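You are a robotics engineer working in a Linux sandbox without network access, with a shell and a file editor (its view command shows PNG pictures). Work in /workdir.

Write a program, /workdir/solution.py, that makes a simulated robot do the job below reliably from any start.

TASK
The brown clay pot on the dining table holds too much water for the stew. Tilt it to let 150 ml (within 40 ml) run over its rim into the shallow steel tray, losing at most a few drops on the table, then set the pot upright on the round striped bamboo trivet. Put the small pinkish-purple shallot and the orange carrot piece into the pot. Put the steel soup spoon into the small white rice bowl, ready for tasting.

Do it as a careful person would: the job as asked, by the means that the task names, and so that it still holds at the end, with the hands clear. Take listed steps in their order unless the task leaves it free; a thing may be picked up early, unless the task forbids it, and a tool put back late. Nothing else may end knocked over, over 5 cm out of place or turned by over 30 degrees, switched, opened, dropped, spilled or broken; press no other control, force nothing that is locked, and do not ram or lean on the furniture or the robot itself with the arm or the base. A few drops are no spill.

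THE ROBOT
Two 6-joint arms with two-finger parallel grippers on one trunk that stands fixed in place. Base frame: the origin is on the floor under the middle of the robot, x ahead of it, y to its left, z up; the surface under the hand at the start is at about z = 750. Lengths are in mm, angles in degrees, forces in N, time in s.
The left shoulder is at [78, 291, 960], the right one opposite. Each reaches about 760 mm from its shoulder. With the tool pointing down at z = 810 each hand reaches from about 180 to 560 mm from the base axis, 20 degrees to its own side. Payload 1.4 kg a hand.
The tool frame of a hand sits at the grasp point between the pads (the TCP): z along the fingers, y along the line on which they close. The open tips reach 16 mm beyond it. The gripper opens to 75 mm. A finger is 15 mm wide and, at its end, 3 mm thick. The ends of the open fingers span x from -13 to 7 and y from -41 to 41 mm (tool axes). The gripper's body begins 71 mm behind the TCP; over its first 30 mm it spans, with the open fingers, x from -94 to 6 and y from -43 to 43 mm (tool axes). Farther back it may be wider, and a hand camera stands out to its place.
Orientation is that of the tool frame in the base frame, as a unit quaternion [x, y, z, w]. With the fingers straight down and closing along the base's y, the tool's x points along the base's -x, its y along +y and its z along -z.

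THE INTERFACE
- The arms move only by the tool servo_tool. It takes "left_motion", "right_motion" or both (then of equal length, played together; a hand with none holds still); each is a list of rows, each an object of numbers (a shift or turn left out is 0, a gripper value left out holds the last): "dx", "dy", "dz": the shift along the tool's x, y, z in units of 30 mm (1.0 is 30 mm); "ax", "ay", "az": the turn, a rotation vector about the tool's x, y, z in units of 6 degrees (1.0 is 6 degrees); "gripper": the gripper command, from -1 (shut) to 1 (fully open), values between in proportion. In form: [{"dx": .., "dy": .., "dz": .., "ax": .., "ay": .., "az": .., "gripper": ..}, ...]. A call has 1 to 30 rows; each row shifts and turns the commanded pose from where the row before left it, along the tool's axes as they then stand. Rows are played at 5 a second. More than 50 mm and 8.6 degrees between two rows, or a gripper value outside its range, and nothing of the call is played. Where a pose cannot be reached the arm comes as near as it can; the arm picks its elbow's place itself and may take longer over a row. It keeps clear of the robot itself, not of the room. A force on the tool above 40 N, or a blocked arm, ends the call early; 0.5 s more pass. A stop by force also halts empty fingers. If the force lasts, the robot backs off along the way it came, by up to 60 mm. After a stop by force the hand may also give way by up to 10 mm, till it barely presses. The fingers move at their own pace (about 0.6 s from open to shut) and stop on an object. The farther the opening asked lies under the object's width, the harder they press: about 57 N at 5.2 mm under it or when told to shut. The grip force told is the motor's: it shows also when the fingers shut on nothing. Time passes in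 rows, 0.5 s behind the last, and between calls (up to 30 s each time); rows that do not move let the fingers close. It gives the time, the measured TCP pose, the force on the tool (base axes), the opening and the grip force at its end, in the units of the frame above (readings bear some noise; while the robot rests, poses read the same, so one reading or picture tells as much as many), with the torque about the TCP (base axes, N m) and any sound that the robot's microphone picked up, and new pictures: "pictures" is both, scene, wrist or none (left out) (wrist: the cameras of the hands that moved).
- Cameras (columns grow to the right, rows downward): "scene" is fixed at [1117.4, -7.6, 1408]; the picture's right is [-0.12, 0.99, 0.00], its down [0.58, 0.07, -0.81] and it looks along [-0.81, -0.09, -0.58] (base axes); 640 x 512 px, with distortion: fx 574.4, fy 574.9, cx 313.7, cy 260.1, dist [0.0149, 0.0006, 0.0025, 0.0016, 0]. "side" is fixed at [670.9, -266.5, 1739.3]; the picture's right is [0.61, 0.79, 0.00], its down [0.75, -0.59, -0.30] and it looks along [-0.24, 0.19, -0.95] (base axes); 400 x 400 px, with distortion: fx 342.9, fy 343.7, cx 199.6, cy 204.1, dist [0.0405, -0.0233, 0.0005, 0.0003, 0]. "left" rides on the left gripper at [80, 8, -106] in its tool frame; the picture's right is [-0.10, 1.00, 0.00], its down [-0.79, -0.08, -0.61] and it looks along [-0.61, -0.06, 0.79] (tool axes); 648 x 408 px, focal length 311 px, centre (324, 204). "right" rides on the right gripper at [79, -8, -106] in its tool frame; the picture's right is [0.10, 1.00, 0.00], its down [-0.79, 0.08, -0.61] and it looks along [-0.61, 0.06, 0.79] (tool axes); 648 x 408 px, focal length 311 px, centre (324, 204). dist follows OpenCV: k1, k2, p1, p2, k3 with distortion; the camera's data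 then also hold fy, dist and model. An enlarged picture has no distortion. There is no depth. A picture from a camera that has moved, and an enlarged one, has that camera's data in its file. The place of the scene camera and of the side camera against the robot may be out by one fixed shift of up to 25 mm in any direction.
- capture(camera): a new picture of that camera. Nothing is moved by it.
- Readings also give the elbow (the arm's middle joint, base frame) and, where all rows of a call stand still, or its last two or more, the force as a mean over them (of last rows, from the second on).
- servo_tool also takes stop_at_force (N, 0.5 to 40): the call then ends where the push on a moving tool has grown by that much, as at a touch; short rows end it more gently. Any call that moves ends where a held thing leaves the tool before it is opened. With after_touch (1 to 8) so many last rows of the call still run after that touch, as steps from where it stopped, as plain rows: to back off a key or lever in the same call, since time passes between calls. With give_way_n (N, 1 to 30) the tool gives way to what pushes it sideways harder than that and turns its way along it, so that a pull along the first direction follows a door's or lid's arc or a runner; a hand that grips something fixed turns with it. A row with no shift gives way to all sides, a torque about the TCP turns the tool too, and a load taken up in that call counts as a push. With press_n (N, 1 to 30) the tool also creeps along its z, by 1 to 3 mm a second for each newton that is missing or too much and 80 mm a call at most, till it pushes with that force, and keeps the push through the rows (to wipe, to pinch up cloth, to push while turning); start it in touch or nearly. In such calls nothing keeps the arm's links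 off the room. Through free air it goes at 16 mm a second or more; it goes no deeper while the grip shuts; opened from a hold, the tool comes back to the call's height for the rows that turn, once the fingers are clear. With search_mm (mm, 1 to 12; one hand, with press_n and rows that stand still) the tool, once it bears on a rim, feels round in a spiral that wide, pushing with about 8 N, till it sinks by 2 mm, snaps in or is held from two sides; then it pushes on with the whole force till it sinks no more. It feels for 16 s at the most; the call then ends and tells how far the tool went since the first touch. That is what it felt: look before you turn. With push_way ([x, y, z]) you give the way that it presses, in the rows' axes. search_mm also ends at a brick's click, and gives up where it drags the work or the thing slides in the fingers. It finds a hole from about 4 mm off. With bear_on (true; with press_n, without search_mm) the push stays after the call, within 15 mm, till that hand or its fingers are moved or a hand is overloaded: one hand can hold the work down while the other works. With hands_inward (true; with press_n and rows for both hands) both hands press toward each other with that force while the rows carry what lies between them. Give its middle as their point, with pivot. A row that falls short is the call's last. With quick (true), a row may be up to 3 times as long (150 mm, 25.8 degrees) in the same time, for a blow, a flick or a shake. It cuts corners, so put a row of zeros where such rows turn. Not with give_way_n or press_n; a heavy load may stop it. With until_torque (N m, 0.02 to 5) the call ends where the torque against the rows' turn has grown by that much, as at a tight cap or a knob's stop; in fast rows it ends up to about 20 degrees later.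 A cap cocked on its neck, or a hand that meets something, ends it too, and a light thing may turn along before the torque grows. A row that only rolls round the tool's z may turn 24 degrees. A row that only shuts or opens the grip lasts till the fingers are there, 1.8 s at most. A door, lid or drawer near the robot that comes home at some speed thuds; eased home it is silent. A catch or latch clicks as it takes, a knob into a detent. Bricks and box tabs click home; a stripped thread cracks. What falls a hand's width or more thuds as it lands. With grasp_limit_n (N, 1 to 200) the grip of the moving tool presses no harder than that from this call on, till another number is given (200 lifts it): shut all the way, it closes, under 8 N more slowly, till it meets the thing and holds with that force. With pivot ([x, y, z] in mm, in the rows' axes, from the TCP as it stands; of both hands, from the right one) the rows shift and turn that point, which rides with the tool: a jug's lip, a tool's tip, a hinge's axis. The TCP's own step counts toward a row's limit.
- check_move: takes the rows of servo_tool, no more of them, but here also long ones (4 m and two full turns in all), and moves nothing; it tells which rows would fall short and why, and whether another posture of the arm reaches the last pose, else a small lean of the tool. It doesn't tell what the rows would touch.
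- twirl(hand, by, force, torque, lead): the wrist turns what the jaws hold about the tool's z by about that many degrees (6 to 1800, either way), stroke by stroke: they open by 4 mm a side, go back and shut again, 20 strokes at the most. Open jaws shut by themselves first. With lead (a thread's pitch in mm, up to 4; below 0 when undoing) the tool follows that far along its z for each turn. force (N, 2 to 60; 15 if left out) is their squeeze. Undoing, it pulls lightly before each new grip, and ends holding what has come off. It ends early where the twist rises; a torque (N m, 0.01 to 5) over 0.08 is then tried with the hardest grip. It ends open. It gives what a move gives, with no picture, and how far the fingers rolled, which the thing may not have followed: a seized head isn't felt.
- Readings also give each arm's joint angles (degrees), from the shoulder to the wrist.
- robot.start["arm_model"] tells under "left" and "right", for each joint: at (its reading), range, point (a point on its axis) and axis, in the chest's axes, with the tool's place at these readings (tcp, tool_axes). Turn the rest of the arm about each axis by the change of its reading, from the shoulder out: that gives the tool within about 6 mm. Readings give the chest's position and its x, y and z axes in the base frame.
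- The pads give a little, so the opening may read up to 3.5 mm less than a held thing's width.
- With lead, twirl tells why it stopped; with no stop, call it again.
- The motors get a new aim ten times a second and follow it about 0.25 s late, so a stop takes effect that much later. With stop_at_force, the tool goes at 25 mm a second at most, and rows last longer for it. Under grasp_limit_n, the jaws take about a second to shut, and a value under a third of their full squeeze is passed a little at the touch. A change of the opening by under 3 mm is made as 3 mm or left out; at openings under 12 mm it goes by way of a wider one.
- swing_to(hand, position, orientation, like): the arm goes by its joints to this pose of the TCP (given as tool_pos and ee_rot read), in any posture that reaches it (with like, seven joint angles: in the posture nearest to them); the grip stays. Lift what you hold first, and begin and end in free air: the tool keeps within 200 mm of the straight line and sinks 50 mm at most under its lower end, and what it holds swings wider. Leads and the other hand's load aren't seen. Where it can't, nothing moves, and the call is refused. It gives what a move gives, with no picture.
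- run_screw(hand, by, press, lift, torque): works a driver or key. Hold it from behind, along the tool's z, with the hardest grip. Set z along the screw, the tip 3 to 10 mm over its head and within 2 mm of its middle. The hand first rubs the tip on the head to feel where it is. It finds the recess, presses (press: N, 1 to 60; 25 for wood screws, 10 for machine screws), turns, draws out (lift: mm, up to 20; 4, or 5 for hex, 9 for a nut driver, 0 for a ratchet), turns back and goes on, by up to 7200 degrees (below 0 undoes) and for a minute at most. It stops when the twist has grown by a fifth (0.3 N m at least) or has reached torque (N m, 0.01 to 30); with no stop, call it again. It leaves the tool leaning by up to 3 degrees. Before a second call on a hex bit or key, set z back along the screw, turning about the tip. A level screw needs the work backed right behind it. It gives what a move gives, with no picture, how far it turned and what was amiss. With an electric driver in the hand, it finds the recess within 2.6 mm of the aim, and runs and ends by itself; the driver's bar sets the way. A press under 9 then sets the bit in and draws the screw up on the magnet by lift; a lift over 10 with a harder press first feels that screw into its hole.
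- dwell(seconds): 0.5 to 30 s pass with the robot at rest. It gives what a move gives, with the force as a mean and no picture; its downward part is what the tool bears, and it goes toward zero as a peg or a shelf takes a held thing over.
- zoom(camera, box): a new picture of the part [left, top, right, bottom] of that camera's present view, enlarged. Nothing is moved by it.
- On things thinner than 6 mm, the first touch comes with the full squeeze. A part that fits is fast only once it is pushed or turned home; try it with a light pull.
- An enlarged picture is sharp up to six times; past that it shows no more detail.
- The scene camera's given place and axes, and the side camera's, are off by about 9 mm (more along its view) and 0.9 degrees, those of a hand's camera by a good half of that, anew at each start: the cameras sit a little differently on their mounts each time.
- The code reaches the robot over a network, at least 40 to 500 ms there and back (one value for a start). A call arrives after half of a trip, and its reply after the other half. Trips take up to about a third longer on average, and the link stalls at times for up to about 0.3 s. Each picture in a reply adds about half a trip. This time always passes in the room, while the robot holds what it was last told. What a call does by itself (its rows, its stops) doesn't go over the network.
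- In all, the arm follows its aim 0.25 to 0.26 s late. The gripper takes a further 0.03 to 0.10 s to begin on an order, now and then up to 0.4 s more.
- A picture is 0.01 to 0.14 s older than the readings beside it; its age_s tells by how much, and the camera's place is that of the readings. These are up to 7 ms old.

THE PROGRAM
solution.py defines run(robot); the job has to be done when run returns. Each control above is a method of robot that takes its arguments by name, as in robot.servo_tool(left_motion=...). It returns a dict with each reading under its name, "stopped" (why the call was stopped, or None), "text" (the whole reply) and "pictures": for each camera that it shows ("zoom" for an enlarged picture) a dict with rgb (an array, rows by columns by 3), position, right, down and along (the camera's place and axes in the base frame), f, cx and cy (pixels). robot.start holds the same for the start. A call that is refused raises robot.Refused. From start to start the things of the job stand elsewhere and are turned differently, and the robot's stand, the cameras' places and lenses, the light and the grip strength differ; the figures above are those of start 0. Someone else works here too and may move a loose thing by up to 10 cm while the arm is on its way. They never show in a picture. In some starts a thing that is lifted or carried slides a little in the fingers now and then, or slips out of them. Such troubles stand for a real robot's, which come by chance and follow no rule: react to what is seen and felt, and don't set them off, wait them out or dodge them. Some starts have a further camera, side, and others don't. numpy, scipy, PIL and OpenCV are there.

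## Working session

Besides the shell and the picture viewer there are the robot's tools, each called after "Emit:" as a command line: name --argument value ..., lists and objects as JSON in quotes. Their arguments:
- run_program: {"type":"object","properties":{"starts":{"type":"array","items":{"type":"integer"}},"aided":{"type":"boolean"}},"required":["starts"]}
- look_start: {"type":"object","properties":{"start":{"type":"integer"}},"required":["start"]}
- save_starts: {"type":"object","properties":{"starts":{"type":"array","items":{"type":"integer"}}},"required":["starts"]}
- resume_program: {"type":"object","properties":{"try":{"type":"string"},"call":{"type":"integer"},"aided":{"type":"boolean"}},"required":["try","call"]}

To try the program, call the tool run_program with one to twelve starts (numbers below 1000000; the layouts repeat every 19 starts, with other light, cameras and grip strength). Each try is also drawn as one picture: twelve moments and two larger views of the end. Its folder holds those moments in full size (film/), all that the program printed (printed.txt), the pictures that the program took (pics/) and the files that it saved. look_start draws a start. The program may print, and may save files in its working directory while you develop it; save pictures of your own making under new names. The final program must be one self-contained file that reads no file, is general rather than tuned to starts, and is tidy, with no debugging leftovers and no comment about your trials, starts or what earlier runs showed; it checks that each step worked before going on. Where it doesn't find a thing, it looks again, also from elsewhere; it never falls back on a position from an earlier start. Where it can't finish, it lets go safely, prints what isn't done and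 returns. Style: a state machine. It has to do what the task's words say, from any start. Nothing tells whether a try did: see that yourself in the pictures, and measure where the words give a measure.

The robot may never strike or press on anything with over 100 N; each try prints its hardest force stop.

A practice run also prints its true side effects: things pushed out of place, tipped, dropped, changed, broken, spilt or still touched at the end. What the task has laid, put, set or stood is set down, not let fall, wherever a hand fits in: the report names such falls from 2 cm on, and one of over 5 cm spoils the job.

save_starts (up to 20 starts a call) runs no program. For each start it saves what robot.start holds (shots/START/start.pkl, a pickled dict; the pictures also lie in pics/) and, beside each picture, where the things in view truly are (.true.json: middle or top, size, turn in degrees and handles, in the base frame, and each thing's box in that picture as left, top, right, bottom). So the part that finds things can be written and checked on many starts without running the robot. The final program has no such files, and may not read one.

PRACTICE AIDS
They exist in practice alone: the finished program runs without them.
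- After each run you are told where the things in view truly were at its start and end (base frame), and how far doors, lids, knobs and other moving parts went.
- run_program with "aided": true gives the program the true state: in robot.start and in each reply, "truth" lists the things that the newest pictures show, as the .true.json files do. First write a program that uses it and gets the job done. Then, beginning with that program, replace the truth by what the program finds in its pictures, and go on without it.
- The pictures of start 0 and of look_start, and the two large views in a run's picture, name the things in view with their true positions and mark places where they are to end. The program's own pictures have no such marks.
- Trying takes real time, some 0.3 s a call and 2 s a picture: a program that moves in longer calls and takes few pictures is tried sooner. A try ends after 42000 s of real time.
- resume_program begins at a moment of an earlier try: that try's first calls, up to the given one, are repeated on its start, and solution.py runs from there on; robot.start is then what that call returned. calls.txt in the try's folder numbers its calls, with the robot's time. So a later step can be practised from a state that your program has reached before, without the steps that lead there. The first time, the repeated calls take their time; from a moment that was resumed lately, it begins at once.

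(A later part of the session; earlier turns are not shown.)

```bash
cd /workdir/dev; cat src/40_arm.py src/50_plans.py
```

```text
# ----------------------------------------------------------------------------
# Moving a soft arm, and knowing where its hand truly is.
# ----------------------------------------------------------------------------

FULL_OPENING, CALL_ROWS = 75.0, 30
FRICTION = np.array([0.2, 0.65, 0.45, 0.3, 0.33, 0.35])      # degrees by which a joint trails
NOMINAL_JOINTS = np.array([0.0, 28.0, 113.0, 39.0, 90.0, 0.0])
PARKED_JOINTS = np.array([-50.0, 0.0, 100.0, 70.0, 90.0, 0.0])
NO_LOAD = (0.0, np.zeros(3))

# The error of the readings: an offset of each joint, then a shift of the tool.
ERROR_SPREAD = np.array([0.5, 0.5, 0.4, 2.8, 2.0, 2.0, 1.0, 1.0, 1.5])
ERROR_WANDER = np.array([0.0, 0.1, 0.1, 0.5, 0.5, 0.3, 0.0, 0.0, 1.5])


class Trouble(Exception):
    """A step did not work out."""


def steps_for(poses, pace, turn_pace):
    """How many eased rows a way takes at no more than these mm and degrees a row."""
    lengths = np.array([apart(a, b) for a, b in zip(poses, poses[1:])]) * (len(poses) - 1)
    return max(2, int(np.ceil(1.5 * (lengths / [pace, turn_pace]).max())))


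class Arm:
    def __init__(self, robot, side):
        self.robot, self.side = robot, side
        self.note(robot.start)
        self.aim = self.read
        self.trim = np.zeros(6)
        self.load = NO_LOAD
        self.error, self.doubt = np.zeros(9), np.diag(ERROR_SPREAD ** 2)
        picture = robot.start["pictures"][side]
        self.eye = mount_error(picture, self.read, self.width) @ inverse(self.read) @ View(picture).frame

    def note(self, reply):
        self.read = shift(reply[self.side + "_tool_pos"])
        self.read[:3, :3] = Rotation.from_quat(reply[self.side + "_ee_rot"]).as_matrix()
        self.joints = joints_for(self.side, self.read)
        self.width = reply[self.side + "_width"]

    def drift(self, error):
        nominal = place(tool_at(self.side, [NOMINAL_JOINTS, NOMINAL_JOINTS + error[:6]]))
        return shift(error[6:] + nominal[0] - nominal[1])

    def hand_with(self, error):
        return self.drift(error) @ tool_at(self.side, self.joints + error[:6])

    @property
    def hand(self):
        return self.hand_with(self.error)

    def readings_for(self, poses):
        return joints_for(self.side, inverse(self.drift(self.error)) @ poses) - self.error[:6]

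    def leeway(self, poses):
        joints = self.readings_for(poses)
        return np.minimum(joints - JOINT_LOW, JOINT_HIGH - joints).min(-1)

    def effort(self, poses):
        return np.abs(self.readings_for(poses) - self.joints).max(-1)

    def unsettle(self, amount):
        self.doubt = self.doubt + amount * np.diag(ERROR_WANDER ** 2)

    def align(self, pose, normal, height):
        """Learns from a thing's true normal and height; pose is where it seems to be.

        Returns the thing's pose as it seems afterwards.
        """
        relative = inverse(self.hand) @ pose

        def misfit(error):
            seen = self.hand_with(error) @ relative
            return np.r_[np.degrees(seen[:2, 2] - normal[:2]), seen[2, 3] - height]

        now = misfit(self.error)
        slopes = np.column_stack([(misfit(self.error + nudge) - now) * 100 for nudge in np.eye(9) / 100])
        expected = np.linalg.inv(slopes @ self.doubt @ slopes.T + np.diag([0.35, 0.35, 1.2]) ** 2)
        note('align', self.side, now, round(now @ expected @ now, 1))  #DEV
        if now @ expected @ now < 40:
            gain = self.doubt @ slopes.T @ expected
            self.error = self.error - gain @ now
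            self.doubt = self.doubt - gain @ slopes @ self.doubt
        else:
            self.unsettle(3.0)
        return self.hand @ relative

    def view(self):
        """A new picture from the hand's camera, with the fingers blanked."""
        view, hand = View(self.robot.capture(camera=self.side)["pictures"][self.side]), self.hand
        view.frame = hand @ self.eye
        for body in (*on_both_fingers(FINGER_HULL, self.width), PALM_HULL):
            view.hide(carry(hand, body))
        return view

    def play(self, rows, **options):
        for first in range(0, len(rows), CALL_ROWS):
            reply = self.robot.servo_tool(**{self.side + "_motion": rows[first:first + CALL_ROWS]}, **options)
            self.note(reply)
            if reply["stopped"]:
                self.rebase()
                raise Trouble(f"the {self.side} arm was stopped: {reply['stopped']}")

    def rebase(self):
        self.aim = tool_at(self.side, self.joints - sag(self.side, self.joints, *self.load) + self.trim)

    def follow(self, poses, loads=None, opening=None, touching=False):
        """Takes the hand through poses, a row each, leading by what friction and load cost."""
        wanted = self.readings_for(np.asarray(poses))
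        loads = loads or [self.load] * len(wanted)
        sags = sag(self.side, wanted, *map(np.array, zip(*loads)))
        lead = joints_for(self.side, self.aim) - self.joints + sag(self.side, self.joints, *self.load)
        steps, leads = np.diff(wanted, axis=0, prepend=[self.joints]), []
        for step in steps:
            lead = np.clip(lead + 3 * step, self.trim - FRICTION, self.trim + FRICTION)
            leads.append(lead)
        rows = []
        for aim in tool_at(self.side, wanted - sags + leads):
            distance, angle = apart(self.aim, aim)
            parts = int(max(distance / 49, angle / 8.4)) + 1
            for part in blend(self.aim, aim, np.arange(1, parts + 1) / parts):
                change, self.aim = inverse(self.aim) @ part, part
                rows.append(dict(zip(("dx", "dy", "dz", "ax", "ay", "az"),
                                     np.r_[place(change) / 30, turn_of(change) / 6].tolist())))
        if opening is not None:
            rows[0]["gripper"] = 2 * opening / FULL_OPENING - 1
        self.load = loads[-1]
        self.unsettle(min(np.abs(steps.sum(0)).max() / 40, 1.5) + 0.05)
        self.play(rows)
        short = wanted[-1] - self.joints
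        note('moved', self.side, len(rows), 'short', short, 'miss', place(poses[-1]) - place(self.hand), 'q', self.joints.round())  #DEV
        if np.abs(short).max() > (8.0 if touching else 3.0):
            self.rebase()
            raise Trouble(f"the {self.side} hand did not get where it was sent")
        if not touching:
            self.trim = np.clip(self.trim + 0.6 * short, -2.5, 2.5)

    def line(self, goal, pace=25.0, **options):
        start = self.hand
        self.follow(blend(start, goal, eased(steps_for([start, goal], pace, 6.0))), **options)

    def travel(self, goal, **options):
        """Goes to a pose by way of the joints, in an arch that clears the things on the table."""
        if self.leeway(goal) < 0:
            raise Trouble(f"the {self.side} hand cannot reach that far")
        start = self.hand
        first, last = joints_for(self.side, np.array([start, goal]))
        arch = np.clip(880 - min(start[2, 3], goal[2, 3]), 0, apart(start, goal)[0] / 4)

        def way(share):
            poses = tool_at(self.side, first + share[:, None] * (last - first))
            poses[:, 2, 3] = start[2, 3] + share * (goal - start)[2, 3] + arch * np.sin(np.pi * share)
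            return poses

        self.follow(way(eased(steps_for(way(np.linspace(0, 1, 9)), 48.0, 8.0))), **options)

    def park(self):
        goal = tool_at(self.side, PARKED_JOINTS)
        if apart(self.hand, goal)[0] > 60:
            self.travel(goal)

    def grip(self, *openings, force=None):
        options = {} if force is None else {"grasp_limit_n": force}
        self.play([{"gripper": 2 * opening / FULL_OPENING - 1} for opening in openings], **options)


class FixedCamera:
    """A camera in the room. Its given place is corrected from what it sees."""

    def __init__(self, robot, name):
        self.robot, self.name = robot, name
        self.given = View(robot.start["pictures"][name])
        self.correction = np.eye(4)
        self.levelled = False

    def corrected(self, picture):
        view = View(picture)
        view.frame = self.correction @ view.frame
        return view

    def view(self):
        return self.corrected(self.robot.capture(camera=self.name)["pictures"][self.name])

    def close_up(self, point, radius):
        """An enlarged picture around a point; None if the point is out of view."""
        point = carry(inverse(self.correction), point)
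        middle, size = self.given.pixel(point), np.array(self.given.lab.shape[1::-1])
        if not (np.all(middle > 0) and np.all(middle < size)):
            return None
        half = radius * self.given.focal[0] / np.linalg.norm(point - place(self.given.frame))
        box = np.r_[np.maximum(middle - half, 0), np.minimum(middle + half, size)].astype(int).tolist()
        return self.corrected(self.robot.zoom(camera=self.name, box=box)["pictures"]["zoom"])

    def level_by(self, seen, height):
        """Learns from a thing that stands upright with its top at that height."""
        self.correction = shift(np.r_[seen[:2, 3], height]) @ swing(seen[:3, 2], UP) \
            @ shift(-place(seen)) @ self.correction
        self.levelled = True

    def tie(self, seen, known):
        """Agrees from now on with a hand on where things are."""
        self.correction = shift((place(known) - place(seen)) * [1, 1, 0]) @ self.correction
# ----------------------------------------------------------------------------
# Choosing grips and ways. Each plan rates many candidates and takes the best.
# ----------------------------------------------------------------------------

YAWS = np.arange(0, 360, 10.0)
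ROBOT_FRONT = 120.0
STAND_OFF = 85.0            # how far behind a grip the hand stops to look
CARRY_HEIGHT = 33.0         # of the pot's foot over the table
TRAY_FLOOR, POUR_GAP = TABLE + 2.0, 4.0
RIM_GRIP_DEPTH, RIM_OPENING = 14.0, 34.0

# Bodies are rows of x, y, z and radius.
HAND_BODY = np.array([[80, 0, -106, 30], [45, 0, -125, 25], [-10, 35, -75, 18], [-10, -35, -75, 18],
                      [-78, 35, -75, 18], [-78, -35, -75, 18], [-44, 0, -170, 45]], float)
POT_BODY = np.vstack([np.c_[ring(AROUND, POT_OUTSIDE - POT_FOOT, POT_FOOT - POT_HEIGHT), AROUND * 0 + POT_FOOT],
                      np.c_[patch((-100, 100), (-22, 0, 22)) - 16 * UP, np.full(6, 8.0)]])
BOWL_INSIDE = np.array([[0, -50], [32, -50], [42, -44], [52, -33], [61, -18], [70, 0], [74, 0]], float)


def finger_body(width):
    line = np.linspace(0, 1, 4)[:, None]
    edges = [a + line * (b - a) for a, b in (FINGER_FRONT[:2], FINGER_FRONT[1:], FINGER_BACK)]
    points = np.vstack(on_both_fingers(np.vstack(edges), width))
    return np.c_[points, np.ones(len(points))]


def spread_out(poses, body):
    return np.einsum("...ij,pj->...pi", poses[..., :3, :3], body[:, :3]) + place(poses)[..., None, :]


def beside(kind, local):
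    """How far points, in a thing's frame, are from its footprint."""
    def box(half):
        return np.linalg.norm(np.maximum(np.abs(local[..., :2]) - half, 0), axis=-1)

    out = np.hypot(local[..., 0], local[..., 1])
    if kind is POT:
        return np.minimum(out - POT_OUTSIDE, np.maximum(box((HANDLE_FAR, HANDLE_HALF)), local[..., 2] + HANDLE_DROP))
    return box(TRAY_HALF[:2]) if kind is TRAY else box((68, 18)) if kind is SPOON else out - kind.radius


def clearance(poses, body, things):
    """How far a body stays from the robot's front and from things, taken as solid."""
    points = spread_out(poses, body)
    gaps = [points[..., 0] - ROBOT_FRONT]
    for kind, pose in things.items():
        local = carry(inverse(pose), points)
        gaps.append(np.hypot(np.maximum(beside(kind, local), 0), np.maximum(local[..., 2], 0)))
    return (np.min(gaps, 0) - body[:, 3]).min(-1)


def room_in_bowl(poses, body, bowl):
    local = carry(inverse(bowl), spread_out(poses, body))
    out = np.hypot(local[..., 0], local[..., 1])
    over = 0.7 * (local[..., 2] - np.interp(out, *BOWL_INSIDE.T))
    return (np.maximum(over, out - BOWL_INSIDE[-1, 0]) - body[:, 3]).min(-1)


def merit(margin, ample):
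    """Near 0 for an ample margin, -1 for none, and far lower for a negative one."""
    share = np.asarray(margin) / ample
    return -np.maximum(1 - share, 0) ** 2 - 10.0 * (share < 0) + 0.02 * np.minimum(share, 2)


FEASIBLE = -5.0


def backed(grip):
    return grip @ shift([0, 0, -STAND_OFF])


def reach_merit(arm, grips):
    return merit(np.minimum(arm.leeway(grips), arm.leeway(backed(grips))) - 2, 14)


def rim_grip(hand, lean):
    """The tool's pose in the pot's frame when it pinches the rim at +x."""
    leaning = pointing_down(90.0 * hand, lean)
    crossings = []
    for edge in (FINGER_FRONT[:2], FINGER_BACK):
        a, b = edge * [1, 0, 1]
        low, high = a @ leaning[2, :3], b @ leaning[2, :3]
        crossings.append(a + (b - a) * (RIM_GRIP_DEPTH - low) / (high - low))
    return shift([POT_RIM - 0.7, 0, 0]) @ leaning @ shift(-np.mean(crossings, 0))


def pouring(tray, direction, lip, tilt):
    """The pot's pose when it tilts toward a direction, with its foot just over the tray's floor."""
    gap = np.maximum(POUR_GAP, CARRY_HEIGHT - 2 - 95 * np.tan(np.radians(tilt)))
    over = shift([*tray[:2, 3], TRAY_FLOOR + POT_FOOT]) @ spin("z", direction)
    corner = np.array([POT_OUTSIDE - POT_FOOT, 0, POT_FOOT - POT_HEIGHT])
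    return over @ shift(np.multiply.outer(gap, UP) - [12, 0, 0]) @ spin("y", tilt) @ shift(-corner) @ spin("z", -lip)


def pour_merits(arm, tray, grip, lip, things):
    hands = np.array([pouring(tray, YAWS, lip, tilt) @ grip for tilt in (0.0, 15.0, 28.0, 42.0)])
    along = np.cos(np.radians(YAWS - yaw_of(tray))) ** 2
    return (merit(arm.leeway(hands).min(0) - 4, 16) + merit(clearance(hands, HAND_BODY, things).min(0), 25)
            + POUR_WISH(along))


def POUR_WISH(along):
    return 0.0 * along


def standing(spot, base, yaws=YAWS):
    return shift([spot[0], spot[1], base + POT_HEIGHT]) @ spin("z", yaws)


def stand_merits(arm, pots, grip, things):
    """How well the pot can be set down in each of these poses, and the hand be drawn back."""
    hands = pots @ grip
    leeway = np.min([arm.leeway(pose) for pose in (hands, raised(hands, CARRY_HEIGHT), backed(hands))], 0)
    return (merit(leeway - 5, 12) + merit(clearance(pots, POT_BODY, things), 22)
            + merit(clearance(hands, HAND_BODY, things), 20))


def without(things, *kinds):
    return {kind: pose for kind, pose in things.items() if kind not in kinds}


def plan_pot_grip(arms, things, to_pour):
    """The arm, the rim grip in the pot's frame and the lip that suit what is still to do."""
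    pot, others, plans = things[POT], without(things, POT), []
    trivet = standing(place(things[TRIVET]), TABLE + TRIVET_HEIGHT)
    for arm, hand, lean in itertools.product(arms, (-1, 1), (20.0, 25.0, 30.0, 35.0)):
        pinch = rim_grip(hand, lean)
        pour = pour_merits(arm, things[TRAY], pinch, 180.0, others).max() if to_pour else 0.0
        if pour < FEASIBLE:
            continue
        for angle in np.r_[60:121:15, 240:301:15]:
            grip = spin("z", angle) @ pinch
            take = reach_merit(arm, pot @ grip) + merit(clearance(pot @ grip, HAND_BODY, others), 20)
            if take > FEASIBLE:
                stand = max(stand_merits(arm, trivet, grip, without(others, TRIVET)).max(), -1.5)
                wish = -0.015 * (lean - 20) - 0.005 * abs(wrap(angle - 90, 180))
                plans.append((take + pour + stand + wish, arm, grip, angle + 180.0))
    if not plans:
        raise Trouble("no hand can reach the pot and do the pouring")
    note('pot plan', max(p[0] for p in plans))  #DEV
    return max(plans, key=lambda plan: plan[0])[1:]


def plan_carry(arm, start, goal, grip, things):
    """A level way for the pot, bowed and turned as reach and the other things demand."""
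    side = np.cross(UP, unit(place(goal) - place(start)))
    turned = wrap(yaw_of(goal) - yaw_of(start))

    def way(share, bow, angle):
        straight = place(start) + np.outer(share, place(goal) - place(start))
        leaning = turn(np.outer(1 - share, turn_of(inverse(upright(start)) @ start)))
        return (shift(straight + np.outer(4 * share * (1 - share), bow * side))
                @ spin("z", yaw_of(start) + share * angle) @ leaning)

    def worth(choice):
        pots = way(np.linspace(0, 1, 21), *choice)
        hands = pots @ grip
        jump = np.abs(np.diff(arm.readings_for(hands), axis=0)).max()
        return (merit(arm.leeway(hands).min() - 2, 10) + merit(clearance(pots[2:-2], POT_BODY, things).min(), 25)
                + merit(clearance(hands, HAND_BODY, things).min(), 20) + merit(90 - jump, 60)
                - 0.002 * abs(choice[0]) - 0.001 * abs(choice[1]))

    best = max(itertools.product(np.arange(-120, 121, 20), (turned, turned - np.copysign(360, turned))), key=worth)
    note('carry', best, worth(best))  #DEV
    if worth(best) < FEASIBLE:
        raise Trouble("there is no free way for the pot")
    count = steps_for(way(np.linspace(0, 1, 9), *best), 36.0, 7.5) + 3
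    return way(eased(count) if count <= CALL_ROWS else np.r_[0.6 * eased(CALL_ROWS), 0.6 + 0.4 * eased(20)], *best)


def free_spots(near):
    """Places on the middle of the table, with a merit for lying near a place known to be free."""
    spots = np.vstack([near * [1, 1, 0], patch(np.arange(330, 531, 40), np.arange(-80, 81, 40))])
    return spots, -0.003 * np.linalg.norm((spots - near)[:, :2], axis=1)


def plan_pot_rest(arm, taker, grip, things, near):
    """Where to stand the pot on the table so that the taker can pick it up."""
    plans = []
    for spot, wish in zip(*free_spots(near)):
        pots = standing(spot, TABLE)
        grips = [spin("z", angle) @ rim_grip(hand, 25.0) for angle in (90, 270) for hand in (-1, 1)]
        merits = (stand_merits(arm, pots, grip, things) + wish
                  + np.max([reach_merit(taker, pots @ other) for other in grips], 0))
        plans.append((merits.max(), pots[np.argmax(merits)]))
    worth, pose = max(plans, key=lambda plan: plan[0])
    if worth < FEASIBLE:
        raise Trouble("there is no free place for the pot")
    return pose


def downward(point, yaws, leans, pad):
    """Hand poses, for each yaw and lean, that put a point between the pads on a point."""
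    yaws, leans = (grid.ravel() for grid in np.meshgrid(yaws, leans))
    return shift(point) @ pointing_down(yaws, leans) @ shift(-np.asarray(pad, float)), leans


def food_opening(food):
    return food.width + 19.0


def plan_food_grip(arm, food, items, things):
    """The best grip on a piece of food across its length, and its merit."""
    item, fingers = items[food], finger_body(food_opening(food))
    turns = YAWS if food.length < 1.3 * food.width else np.array([-10, 0, 10, 170, 180, 190])
    grips, leans = downward(place(item), yaw_of(item) + turns, (0, 8, 15, 22, 30), (-3, 0, 8))
    merits = (reach_merit(arm, grips) + merit(clearance(grips, HAND_BODY, things), 20)
              + merit(room_in_bowl(grips, fingers, things[BOWL]) + 8, 14)
              - 0.004 * np.abs(leans - 15) - 0.002 * arm.effort(backed(grips)))
    if len(turns) < len(YAWS):
        merits -= 0.02 * np.abs(wrap(heading(grips[:, :2, 1]) + 90 - yaw_of(item), 180))
    for other, pose in without(items, food).items():
        local = carry(inverse(pose), spread_out(grips, fingers))
        local[..., 0] = np.maximum(np.abs(local[..., 0]) - (other.length - other.width) / 2, 0)
        merits += merit(np.linalg.norm(local, axis=-1).min(-1) - other.width / 2 + 6, 20)
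    return grips[np.argmax(merits)], merits.max()


def plan_food_drop(arm, food, point, things):
    grips, leans = downward(point, YAWS, (0, 8, 15, 22, 30), (-3, 0, 8))
    local = carry(inverse(things[POT]), spread_out(grips, finger_body(food_opening(food))))
    room = np.maximum(POT_INSIDE - np.hypot(local[..., 0], local[..., 1]), local[..., 2]).min(-1)
    merits = (reach_merit(arm, grips) + merit(clearance(grips, HAND_BODY, things), 20) + merit(room, 18)
              - 0.004 * np.abs(leans - 12) - 0.002 * arm.effort(backed(grips)))
    return grips[np.argmax(merits)], merits.max()


SPOON_OPENING = 34.0
SPOON_GRIPS = downward((-6, 0, -5), (0, 180), (0, 8, 15, 22, 30), (-2, 0, 10.5))[0]


def spoon_take_merits(arm, spoons, grip, things):
    hands = spoons @ grip
    return (reach_merit(arm, hands) + merit(clearance(hands, HAND_BODY, things), 20)
            + merit(clearance(hands, finger_body(SPOON_OPENING), without(things, POT)) + 6, 12))


def plan_spoon_lay(arm, grip, things):
    """The spoon's pose with its scoop on the bowl's floor and its handle on the rim, and the merit."""
    scoop = shift([8, 0, BOWL_INSIDE[0, 1] + 8]) @ spin("y", 29.0) @ shift([-44, 0, SPOON.height])
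    spoons = shift(place(things[BOWL])) @ spin("z", YAWS) @ scoop
    hands = spoons @ grip
    merits = (reach_merit(arm, hands) + merit(clearance(hands, HAND_BODY, things), 20)
              + merit(room_in_bowl(hands, finger_body(SPOON_OPENING), things[BOWL]), 10)
              - 0.002 * arm.effort(hands))
    return spoons[np.argmax(merits)], merits.max()


def plan_spoon_grip(arms, things):
    """The arm and the grip, in the spoon's frame; best is one that also reaches the bowl."""
    others, plans = without(things, SPOON), []
    for arm, grip in itertools.product(arms, SPOON_GRIPS):
        take = spoon_take_merits(arm, things[SPOON], grip, others)
        if take > FEASIBLE:
            plans.append((take + max(plan_spoon_lay(arm, grip, others)[1], -1.6), arm, grip))
    if not plans:
        raise Trouble("no hand can reach the spoon")
    return max(plans, key=lambda plan: plan[0])[1:]


def plan_spoon_rest(arm, taker, grip, things, near):
    """Where to lay the spoon on the table so that the taker can pick it up."""
    body, plans = np.array([[-55, 0, -5, 14], [0, 0, -5, 14], [44, 0, -5, 24]], float), []
    for spot, wish in zip(*free_spots(near)):
        spoons = shift(spot + UP * (TABLE + SPOON.height)) @ spin("z", YAWS)
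        merits = (spoon_take_merits(arm, spoons, grip, things) + merit(clearance(spoons, body, things), 40) + wish
                  + np.max([spoon_take_merits(taker, spoons, other, things) for other in SPOON_GRIPS[2:8]], 0))
        plans.append((merits.max(), spoons[np.argmax(merits)]))
    worth, pose = max(plans, key=lambda plan: plan[0])
    if worth < FEASIBLE:
        raise Trouble("there is no free place for the spoon")
    return pose
```

```bash
cd /workdir/dev; cat src/60_job.py
```

```text
# ----------------------------------------------------------------------------
# The job, as a state machine. Each state returns the next one.
# ----------------------------------------------------------------------------

WANTED_ML = 150.0
LIP_HOLDS_BACK = 1.3        # degrees of tilt beyond the brim that water stands without running
POT_WEIGHT, WATER_WEIGHT = 4.6, 0.00981     # N, and N a ml
POUR_PACE = 0.2             # degrees a row while water runs
FOOD_GRIP, SPOON_GRIP, FULL_GRIP = 12.0, 30.0, 200.0
TABLE_MIDDLE, TABLE_HALF = np.array([420.0, 0.0, TABLE]), (270, 470)
ATTEMPTS = 7

POUR = "pour 150 ml into the tray"
STAND = "stand the pot on the trivet"
ADD_SHALLOT = "put the shallot into the pot"
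ADD_CARROT = "put the carrot piece into the pot"
LAY_SPOON = "put the spoon into the rice bowl"
FOODS = {ADD_SHALLOT: SHALLOT, ADD_CARROT: CARROT}


def span(a, b):
    """The distance between two poses over the table."""
    return np.linalg.norm((place(a) - place(b))[:2])


class Job:
    def __init__(self, robot):
        self.robot = robot
        self.arms = [Arm(robot, side) for side in ("right", "left")]
        self.cameras = [FixedCamera(robot, name) for name in ("scene", "side") if name in robot.start["pictures"]]
        self.todo = [POUR, STAND, ADD_SHALLOT, ADD_CARROT, LAY_SPOON]
        self.things, self.items = {}, {}        # last known poses of the dishes and of the food
        self.arm = self.arms[0]                 # the arm at work
        self.held, self.hold = None, None       # what it holds, and its pose in the tool frame
        self.full = self.water = None           # ml in the pot at first, and now
        self.lip = self.direction = None        # of the pour: in the pot's frame and in the room
        self.cleared = TABLE_MIDDLE             # a place from which something was taken away

    def run(self):
        state, failures = self.survey, Counter()
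        while state is not None:
            note('STATE', state.__name__)  #DEV
            try:
                state = state()
            except (Trouble, self.robot.Refused) as trouble:
                print(f"Trouble: {trouble}.")
                failures[self.todo[0] if self.todo else None] += 1
                if max(failures.values()) > ATTEMPTS + 3:
                    break
                state = self.recover if max(failures.values()) < ATTEMPTS else self.give_up
        print("Not done: " + "; ".join(self.todo) + "." if self.todo else "The job is done.")

    def next_step(self):
        if not self.todo:
            return self.clear_hands
        if not {POT, TRAY, TRIVET, BOWL} <= {*self.things, self.held}:
            return self.survey
        take, bring = {POUR: (self.take_pot, self.carry_to_tray), STAND: (self.take_pot, self.stand_pot),
                       LAY_SPOON: (self.take_spoon, self.lay_spoon)}.get(self.todo[0], (self.take_food, self.drop_food))
        return take if self.held is None else bring

    def finish_step(self):
        self.todo.pop(0)
        return self.next_step()

    # Looking -----------------------------------------------------------------

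    def other_arm(self):
        return next(arm for arm in self.arms if arm is not self.arm)

    def use(self, arm):
        self.arm = arm
        self.other_arm().park()

    def top_of(self, kind, pose):
        """The height of a thing's top, by what it stands on."""
        for base, lift in ((TRIVET, TRIVET_HEIGHT), (TRAY, TRAY_FLOOR - TABLE)):
            if kind is POT and base in self.things and span(pose, self.things[base]) < 70:
                return TABLE + lift + kind.height
        return TABLE + kind.height

    def flat(self, kind, pose):
        return raised(upright(pose), self.top_of(kind, pose) - pose[2, 3])

    def blank_pot(self, view):
        pot = self.arm.hand @ self.hold if self.held is POT else self.things.get(POT)
        if pot is not None:
            view.hide(carry(pot, np.vstack([ring(AROUND, POT_OUTSIDE + 3, z) for z in (2, -POT_HEIGHT)])))
        return view

    def seen_by(self, camera, kind):
        """Where a fixed camera shows a thing; None if it does not."""
        doubt = (4.0, 0.5) if camera.levelled else (15.0, 1.5)
        spread = [10, 10, doubt[0], doubt[1], doubt[1], 4 if kind.period else 0]
        clear = self.blank_pot if self.held is POT else lambda view: view
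        rough, support, score = best_match(clear(camera.view()), kind, TABLE_MIDDLE + UP * kind.height,
                                           TABLE_HALF, spread, 10)
        note('rough', camera.name, kind.name, rough if rough is None else place(rough), support, score)  #DEV
        zoom = camera.close_up(place(rough), kind.radius + 25) if support * score > 0.08 else None
        if zoom is None:
            return None
        pose, support = kind.outline.fit([clear(zoom)], rough, spread, 8, least=0.55)
        note('zoomed', place(pose), yaw_of(pose), support)  #DEV
        if support < 0.6:
            return None
        return pose @ spin("z", handle_turn(zoom, pose)[0]) if kind is POT else pose

    def glance(self, kind):
        """Renews a thing's place from the fixed cameras; tells whether one showed it."""
        for camera in self.cameras:
            pose = self.seen_by(camera, kind)
            if pose is not None:
                self.things[kind] = self.flat(kind, pose)
                return True
        return False

    def vantages(self, near):
        """Takes the hands to places from which they see the table, those near a point first."""
        spots = patch((330, 480), (-300, -100, 100, 300))
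        for spot in sorted(spots, key=lambda spot: np.linalg.norm((spot - near)[:2])):
            self.use(self.arms[int(spot[1] > 0)])
            yaw = heading(spot - shoulder(self.arm.side))
            self.arm.travel(shift(spot + ring(yaw, -50, 950)) @ pointing_down(yaw), opening=FULL_OPENING)
            yield spot

    def find(self, kind):
        """Finds a thing; the hands make way or go searching if need be."""
        if self.glance(kind):
            return
        for arm in self.arms:
            arm.park()
        if self.glance(kind):
            return
        for spot in self.vantages(place(self.things[kind]) if kind in self.things else TABLE_MIDDLE):
            if self.look_at(kind, shift(spot), 190):
                return
        raise Trouble(f"the {kind.name} is not to be seen")

    def look_at(self, kind, near, half=120):
        """Renews a thing's place from the hand's camera; returns the view if it showed it."""
        view, middle = self.arm.view(), np.r_[near[:2, 3], self.top_of(kind, near)]
        spread = [12, 12, 3, 0.3, 0.3, 4] if kind is SPOON else [15, 15, 15, 4, 4, 4 if kind.period else 0]
        pose, support, score = best_match(view, kind, middle, (half, half), spread, 16)
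        note('look', kind.name, pose if pose is None else place(pose), support, score)  #DEV
        if support < 0.55 or score < 0.2:
            return None
        if kind is POT:
            turned, clear = handle_turn(view, pose)
            known = POT in self.things and (clear < 0.3 or abs(wrap(turned + yaw_of(pose) - yaw_of(self.things[POT]), 180)) < 15)
            pose = pose @ spin("z", yaw_of(self.things[POT]) - yaw_of(pose) if known else turned)
        if kind is not SPOON:
            pose = self.arm.align(pose, UP, self.top_of(kind, pose))
        self.things[kind] = self.flat(kind, pose)
        view.frame = self.things[kind] @ inverse(pose) @ self.arm.hand @ self.arm.eye
        return view

    def hover(self, kind, goal_at, **options):
        """Stops short of a goal and looks at the thing until the goal stays put.

        goal_at gives the goal from the latest view. Returns the goal and that view.
        """
        goal = goal_at(None)
        for _ in range(4):
            self.arm.travel(backed(goal), **options)
            view = self.look_at(kind, self.things[kind])
            if view is None:
                self.find(kind)
            aimed, goal = goal, goal_at(view)
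            if view is not None and np.all(np.less(apart(aimed, goal), (22, 15))):
                return goal, view
        raise Trouble(f"the hand's camera does not show the {kind.name} where it should be")

    # The pot -----------------------------------------------------------------

    def survey(self):
        for arm in self.arms:
            arm.park()
        for camera in self.cameras:
            pot = self.seen_by(camera, POT)
            if pot is not None:
                camera.level_by(pot, TABLE + POT_HEIGHT)
        for kind in (POT, TRAY, TRIVET, BOWL):
            self.find(kind)
        self.glance(SPOON)
        return self.next_step()

    def pot_from_room(self, pot, reach):
        """The first good fit of the pot's rim by a fixed camera: the camera, its view and the pose."""
        for camera in self.cameras:
            zoom = camera.close_up(place(pot), POT.radius + reach) if camera.levelled else None
            if zoom is not None:
                seen, support = POT.outline.fit([zoom], pot, [reach / 2] * 3 + [3, 3, 3], reach)
                note('room', camera.name, place(seen) - place(pot), tilt_of(seen), support)  #DEV
                if support > 0.5:
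                    return camera, zoom, seen
        return None

    def take_pot(self):
        self.find(POT)
        planned = self.things[POT]
        arm, grip, self.lip = plan_pot_grip(self.arms, self.things, POUR in self.todo)
        self.use(arm)
        goal, view = self.hover(POT, lambda _: self.things[POT] @ grip, opening=RIM_OPENING)
        pot = self.things[POT]
        if span(pot, planned) > 55 or abs(wrap(yaw_of(pot) - yaw_of(planned))) > 12:
            raise Trouble("the pot is not where it was")
        amounts = [water_seen(view, pot)]
        found = self.pot_from_room(pot, 45)
        if found:
            camera, zoom, seen = found
            if abs(wrap(handle_turn(zoom, seen)[0], 180)) > 15:
                raise Trouble("the pot has been turned")
            camera.tie(seen, pot)
            amounts.append(water_seen(zoom, upright(seen)))
        note('water', amounts)  #DEV
        amounts = [amount for amount in amounts if amount]
        if not amounts:
            raise Trouble("the water's level is not to be seen")
        self.water = amounts[0]
        self.full = self.full or self.water

        arm.line(goal, pace=15.0)
        pot, support = POT.outline.fit([arm.view()], pot, [5, 5, 4, 1.5, 1.5, 0], 12)
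        note('at rim', place(pot) - place(self.things[POT]), support)  #DEV
        if support < 0.35:
            raise Trouble("the pot is not between the fingers")
        if apart(arm.hand, pot @ grip)[0] > 3:
            arm.line(upright(pot) @ grip, pace=5.0)
        arm.grip(26, 18, 0, force=FULL_GRIP)
        self.held, self.hold = POT, inverse(arm.hand) @ pot
        self.check_grip()
        self.cleared = place(self.things.pop(POT))
        self.lift_pot()
        return self.next_step()

    def check_grip(self):
        low, high = {POT: (3, 14), SPOON: (5, 16), SHALLOT: (19, 37), CARROT: (17, 31)}[self.held]
        note('width', self.arm.width)  #DEV
        if not low < self.arm.width < high:
            name, self.held = self.held.name, None
            raise Trouble(f"the {name} is not in the fingers")

    def pot_load(self, pot):
        water = max(min(self.water, brim_volume(tilt_of(pot) - LIP_HOLDS_BACK)), 1.0)
        weight = POT_WEIGHT + WATER_WEIGHT * water
        middle = POT_WEIGHT * -0.62 * POT_HEIGHT * UP + WATER_WEIGHT * water * water_middle(water, pot[2, :3])
        return weight, carry(self.hold, middle / weight)

    def move_pot(self, pots, borne=1.0, touching=False):
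        """Takes the held pot through poses; borne is the share of its weight that the hand bears."""
        loads = [(share * weight, point) for share, (weight, point)
                 in zip(np.broadcast_to(borne, len(pots)), map(self.pot_load, pots))]
        self.arm.follow(pots @ inverse(self.hold), loads, touching=touching)
        self.check_grip()

    def watch_pot(self):
        """Measures how the pot sits in the fingers and in the room; returns its pose and the ml seen."""
        arm = self.arm
        view = arm.view()
        pot, support = POT.outline.fit([view], arm.hand @ self.hold, [6, 6, 6, 4, 4, 4], 14)
        note('hold', place(inverse(arm.hand) @ pot), turn_of(inverse(arm.hand @ self.hold) @ pot), support)  #DEV
        if support > 0.35:
            self.hold = inverse(arm.hand) @ pot
        found = self.pot_from_room(arm.hand @ self.hold, 20)
        if found is None and support <= 0.35:
            raise Trouble("the pot is not to be seen in the fingers")
        amounts = []
        if found:
            camera, zoom, seen = found
            camera.tie(seen, arm.align(arm.hand @ self.hold, seen[:3, 2], seen[2, 3]))
            amounts.append(water_seen(zoom, seen))
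        view.frame, pot = arm.hand @ arm.eye, arm.hand @ self.hold
        amounts.append(water_seen(view, pot))
        note('watch', place(pot), tilt_of(pot), amounts)  #DEV
        return pot, [amount for amount in amounts if amount]

    def lift_pot(self):
        start = self.arm.hand @ self.hold
        self.arm.unsettle(6.0)
        goal = raised(upright(start), 14) @ shift(place(inverse(self.hold))) \
            @ turn(-2.5 * np.cross(UP, ring(self.lip))) @ shift(-place(inverse(self.hold)))
        share = np.r_[np.zeros(3), eased(8)]
        self.move_pot(blend(start, goal, share), np.r_[eased(7), np.ones(4)], touching=True)
        pot, _ = self.watch_pot()
        level = raised(upright(pot), TABLE + CARRY_HEIGHT + POT_HEIGHT - pot[2, 3])
        self.move_pot(blend(pot, level, eased(6)))

    def carry_pot(self, goal):
        start = self.arm.hand @ self.hold
        self.move_pot(plan_carry(self.arm, start, goal, inverse(self.hold), self.things))

    def confirm(self, kind):
        """Renews the place of a thing that the pot partly hides; tells whether it was seen."""
        views = [self.arm.view()] + [camera.close_up(place(self.things[kind]), kind.radius + 40)
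                                     for camera in self.cameras[:1] if camera.levelled]
        pose, support = kind.outline.fit([self.blank_pot(view) for view in views if view], self.things[kind],
                                         [8, 8, 1, 0.3, 0.3, 2 if kind.period else 0], 14, least=0.3)
        note('confirm', kind.name, place(pose) - place(self.things[kind]), support)  #DEV
        if support > 0.5:
            self.things[kind] = self.flat(kind, pose)
        return support > 0.5 or self.glance(kind)

    def carry_to_tray(self):
        self.glance(TRAY)
        for _ in range(3):
            tray, grip = self.things[TRAY], inverse(self.hold)
            merits = (pour_merits(self.arm, tray, grip, self.lip, without(self.things, TRAY))
                      - 0.002 * self.arm.effort(pouring(tray, YAWS, self.lip, 0.0) @ grip))
            if merits.max() < FEASIBLE:
                raise Trouble("the tray is out of reach")
            self.direction = YAWS[np.argmax(merits)]
            note('direction', self.direction, wrap(self.direction - yaw_of(tray), 180), merits.max())  #DEV
            self.carry_pot(pouring(tray, self.direction, self.lip, 0.0))
            self.watch_pot()
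            if not self.confirm(TRAY):
                raise Trouble("the tray is not to be seen under the pot")
            if span(tray, self.things[TRAY]) < 25:
                return self.pour
        raise Trouble("the tray does not stay in its place")

    def tilt_pot(self, tilt, pace):
        """Tilts the pot over the tray, mending on the way what its pose is off."""
        pot = self.arm.hand @ self.hold
        now = np.degrees(np.arcsin(pot[:3, 2] @ ring(self.direction)))
        start = pouring(self.things[TRAY], self.direction, self.lip, now)
        count = int(max(abs(tilt - now) / pace, apart(start, pot)[0] / 3)) + 3
        share = eased(count) if pace > 0.5 else np.arange(1, count + 1) / count
        mend = blend(pot, start, np.minimum(np.arange(1, count + 1) / min(count, 6), 1))
        self.move_pot(pouring(self.things[TRAY], self.direction, self.lip, now + share * (tilt - now))
                      @ inverse(start) @ mend)

    def pour(self):
        first = brim_tilt(self.water)
        last = brim_tilt(self.full - WANTED_ML) + LIP_HOLDS_BACK
        note('tilts', first, last)  #DEV
        self.tilt_pot(first - 4, 1.6)
        self.watch_pot()
        self.tilt_pot(first, 0.8)
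        for tilt in (last - 2.0, last):
            self.tilt_pot(tilt, POUR_PACE)
            pot, _ = self.watch_pot()
        self.robot.dwell(seconds=1.5)
        self.water = min(self.water, brim_volume(tilt_of(pot) - LIP_HOLDS_BACK))
        note('expected', self.full - self.water)  #DEV
        self.tilt_pot(tilt_of(pot) - 7, 1.0)
        self.robot.dwell(seconds=1.5)
        self.tilt_pot(0.0, 1.6)
        return self.check_pour

    def check_pour(self):
        _, amounts = self.watch_pot()
        self.water = np.mean(amounts + [self.water])
        print(f"About {self.full - self.water:.0f} ml have been poured.")
        return self.pour if self.full - self.water < WANTED_ML - 28 else self.finish_step()

    def set_pot_down(self, goal):
        start = self.arm.hand @ self.hold
        self.move_pot(blend(start, raised(goal, -3), np.r_[eased(11), np.ones(4)]),
                      np.r_[np.ones(9), 1 - eased(6)], touching=True)
        self.things[POT] = goal
        self.let_go(RIM_OPENING)

    def let_go(self, opening, rise=STAND_OFF):
        self.arm.grip(opening)
        self.held, self.arm.load = None, NO_LOAD
        self.arm.unsettle(3.0)
        self.arm.line(self.arm.hand @ shift([0, 0, -rise]))

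    def stand_pot(self):
        self.glance(TRIVET)
        self.glance(BOWL)
        for _ in range(3):
            trivet, grip = self.things[TRIVET], inverse(self.hold)
            pots = standing(place(trivet), TABLE + TRIVET_HEIGHT)
            merits = (stand_merits(self.arm, pots, grip, without(self.things, TRIVET))
                      - 0.001 * self.arm.effort(pots @ grip))
            note('stand', merits.max())  #DEV
            if merits.max() < FEASIBLE:
                return self.pass_pot
            goal = pots[np.argmax(merits)]
            self.carry_pot(raised(goal, CARRY_HEIGHT - TRIVET_HEIGHT))
            self.watch_pot()
            self.confirm(TRIVET)
            if span(trivet, self.things[TRIVET]) < 15:
                self.set_pot_down(shift(place(self.things[TRIVET]) - place(trivet)) @ goal)
                return self.check_pot
        raise Trouble("the trivet does not stay in its place")

    def pass_pot(self):
        """Stands the pot on the table for the other hand to take."""
        self.glance(SPOON)
        goal = plan_pot_rest(self.arm, self.other_arm(), inverse(self.hold), self.things, self.cleared)
        self.carry_pot(raised(goal, CARRY_HEIGHT))
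        self.watch_pot()
        self.set_pot_down(goal)
        self.use(self.other_arm())
        return self.next_step()

    def check_pot(self):
        view = self.look_at(POT, self.things[POT], 40)
        if view is None:
            self.find(POT)
        else:
            note('water after', self.full - (water_seen(view, self.things[POT]) or 0))  #DEV
        self.confirm(TRIVET)
        note('off centre', span(self.things[POT], self.things[TRIVET]))  #DEV
        if span(self.things[POT], self.things[TRIVET]) > 22:
            raise Trouble("the pot does not stand on the middle of the trivet")
        return self.finish_step()

    # The food ----------------------------------------------------------------

    def foods_in(self, view):
        """The pieces of food that a view shows in the bowl."""
        bowl, found = self.things[BOWL], {}
        for food in FOODS.values():
            poses = food.sightings(view, bowl[2, 3] + BOWL_INSIDE[0, 1])
            found.update({food: pose for pose in poses[::-1] if span(pose, bowl) < BOWL_RIM - 12})
        return found

    def food_on_table(self, food, view, near, within):
        """The nearest place, clear of the dishes, where a view shows a piece of food."""
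        poses = [pose for pose in food.sightings(view, TABLE) if span(pose, near) < within
                 and all(span(pose, self.things[kind]) > POT_RIM for kind in (POT, BOWL))]
        return min(poses, key=lambda pose: span(pose, near), default=None)

    def take_food(self):
        food = FOODS[self.todo[0]]
        self.find(BOWL)
        self.items = {food: raised(self.things[BOWL], BOWL_INSIDE[0, 1] + food.width / 2)}
        self.use(max(self.arms, key=lambda arm: plan_food_grip(arm, food, self.items, self.things)[1]))

        def goal_at(view):
            if view is not None:
                self.items = self.foods_in(view)
                note('foods', {f.name: place(p) for f, p in self.items.items()})  #DEV
            if food not in self.items:
                raise Missing
            return self.food_grip(food)

        try:
            goal, _ = self.hover(BOWL, goal_at, opening=food_opening(food))
        except Missing:
            return self.seek_food
        return self.pick_food(food, goal)

    def food_grip(self, food):
        goal, worth = plan_food_grip(self.arm, food, self.items, self.things)
        note('food grip', worth)  #DEV
        if worth < FEASIBLE:
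            raise Trouble(f"there is no room to grip the {food.name}")
        return goal

    def pick_food(self, food, goal):
        self.descend(goal)
        self.arm.grip(0, force=FOOD_GRIP)
        self.held = food
        self.check_grip()
        self.arm.line(backed(self.arm.hand))
        self.check_grip()
        return self.next_step()

    def descend(self, goal):
        self.arm.line(goal @ shift([0, 0, -22]))
        self.arm.line(goal, pace=7.0, touching=True)

    def seek_food(self):
        """Looks for a piece of food that has left the bowl."""
        raise Trouble("the food is not in the bowl")

    def drop_food(self):
        food = self.held
        aside = ring(yaw_of(self.things[BOWL]), 18.0 if food is SHALLOT else -18.0, POT_FLOOR + food.width / 2 + 6)

        def goal_at(_):
            self.check_grip()
            goal, worth = plan_food_drop(self.arm, food, place(self.things[POT]) + aside, self.things)
            if worth < FEASIBLE:
                raise Trouble("the pot is out of reach")
            return goal

        goal, _ = self.hover(POT, goal_at)
        self.descend(goal)
        self.check_grip()
        self.let_go(food_opening(food))
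        return self.check_food

    def check_food(self):
        food = FOODS[self.todo[0]]
        view = self.look_at(POT, self.things[POT], 40)
        note('in pot', view and [place(p) - place(self.things[POT]) for p in food.sightings(view, self.things[POT][2, 3] + POT_FLOOR)])  #DEV
        return self.finish_step()

    # The spoon ---------------------------------------------------------------

    def take_spoon(self):
        self.find(SPOON)
        planned = self.things[SPOON]
        arm, grip = plan_spoon_grip(self.arms, self.things)
        self.use(arm)

        def goal_at(_):
            if np.any(np.greater(apart(self.things[SPOON], planned), (50, 20))):
                raise Trouble("the spoon is not where it was")
            return self.things[SPOON] @ grip

        goal, _ = self.hover(SPOON, goal_at, opening=SPOON_OPENING)
        self.descend(goal)
        arm.grip(0, force=SPOON_GRIP)
        self.held, self.hold = SPOON, inverse(grip)
        self.check_grip()
        del self.things[SPOON]
        arm.line(raised(arm.hand, STAND_OFF))
        self.check_grip()
        return self.next_step()

    def lay_spoon(self):
        grip = inverse(self.hold)
        if plan_spoon_lay(self.arm, grip, self.things)[1] < FEASIBLE:
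            return self.pass_spoon

        def goal_at(_):
            self.check_grip()
            return plan_spoon_lay(self.arm, grip, self.things)[0] @ grip

        goal, _ = self.hover(BOWL, goal_at)
        self.descend(goal)
        self.check_grip()
        self.let_go(SPOON_OPENING)
        return self.check_spoon

    def pass_spoon(self):
        """Lays the spoon on the table for the other hand to take."""
        grip = inverse(self.hold)
        spoon = plan_spoon_rest(self.arm, self.other_arm(), grip, self.things, self.cleared)
        self.arm.travel(backed(spoon @ grip))
        self.descend(spoon @ grip)
        self.check_grip()
        self.things[SPOON] = spoon
        self.let_go(SPOON_OPENING)
        self.use(self.other_arm())
        return self.next_step()

    def check_spoon(self):
        self.look_at(BOWL, self.things[BOWL], 40)
        return self.finish_step()

    # Endings -----------------------------------------------------------------

    def recover(self):
        if self.held is not None:
            self.arm.grip(0)
            self.check_grip()
        elif self.arm.hand[2, 3] < TABLE + 90:
            self.let_go(max(self.arm.width, RIM_OPENING))
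        return self.next_step()

    def clear_hands(self):
        for arm in self.arms:
            arm.park()

    def give_up(self):
        if self.held is POT:
            self.pass_pot()
        return self.clear_hands


class Missing(Exception):
    """The food is not in the bowl."""


def run(robot):
    Job(robot).run()
```

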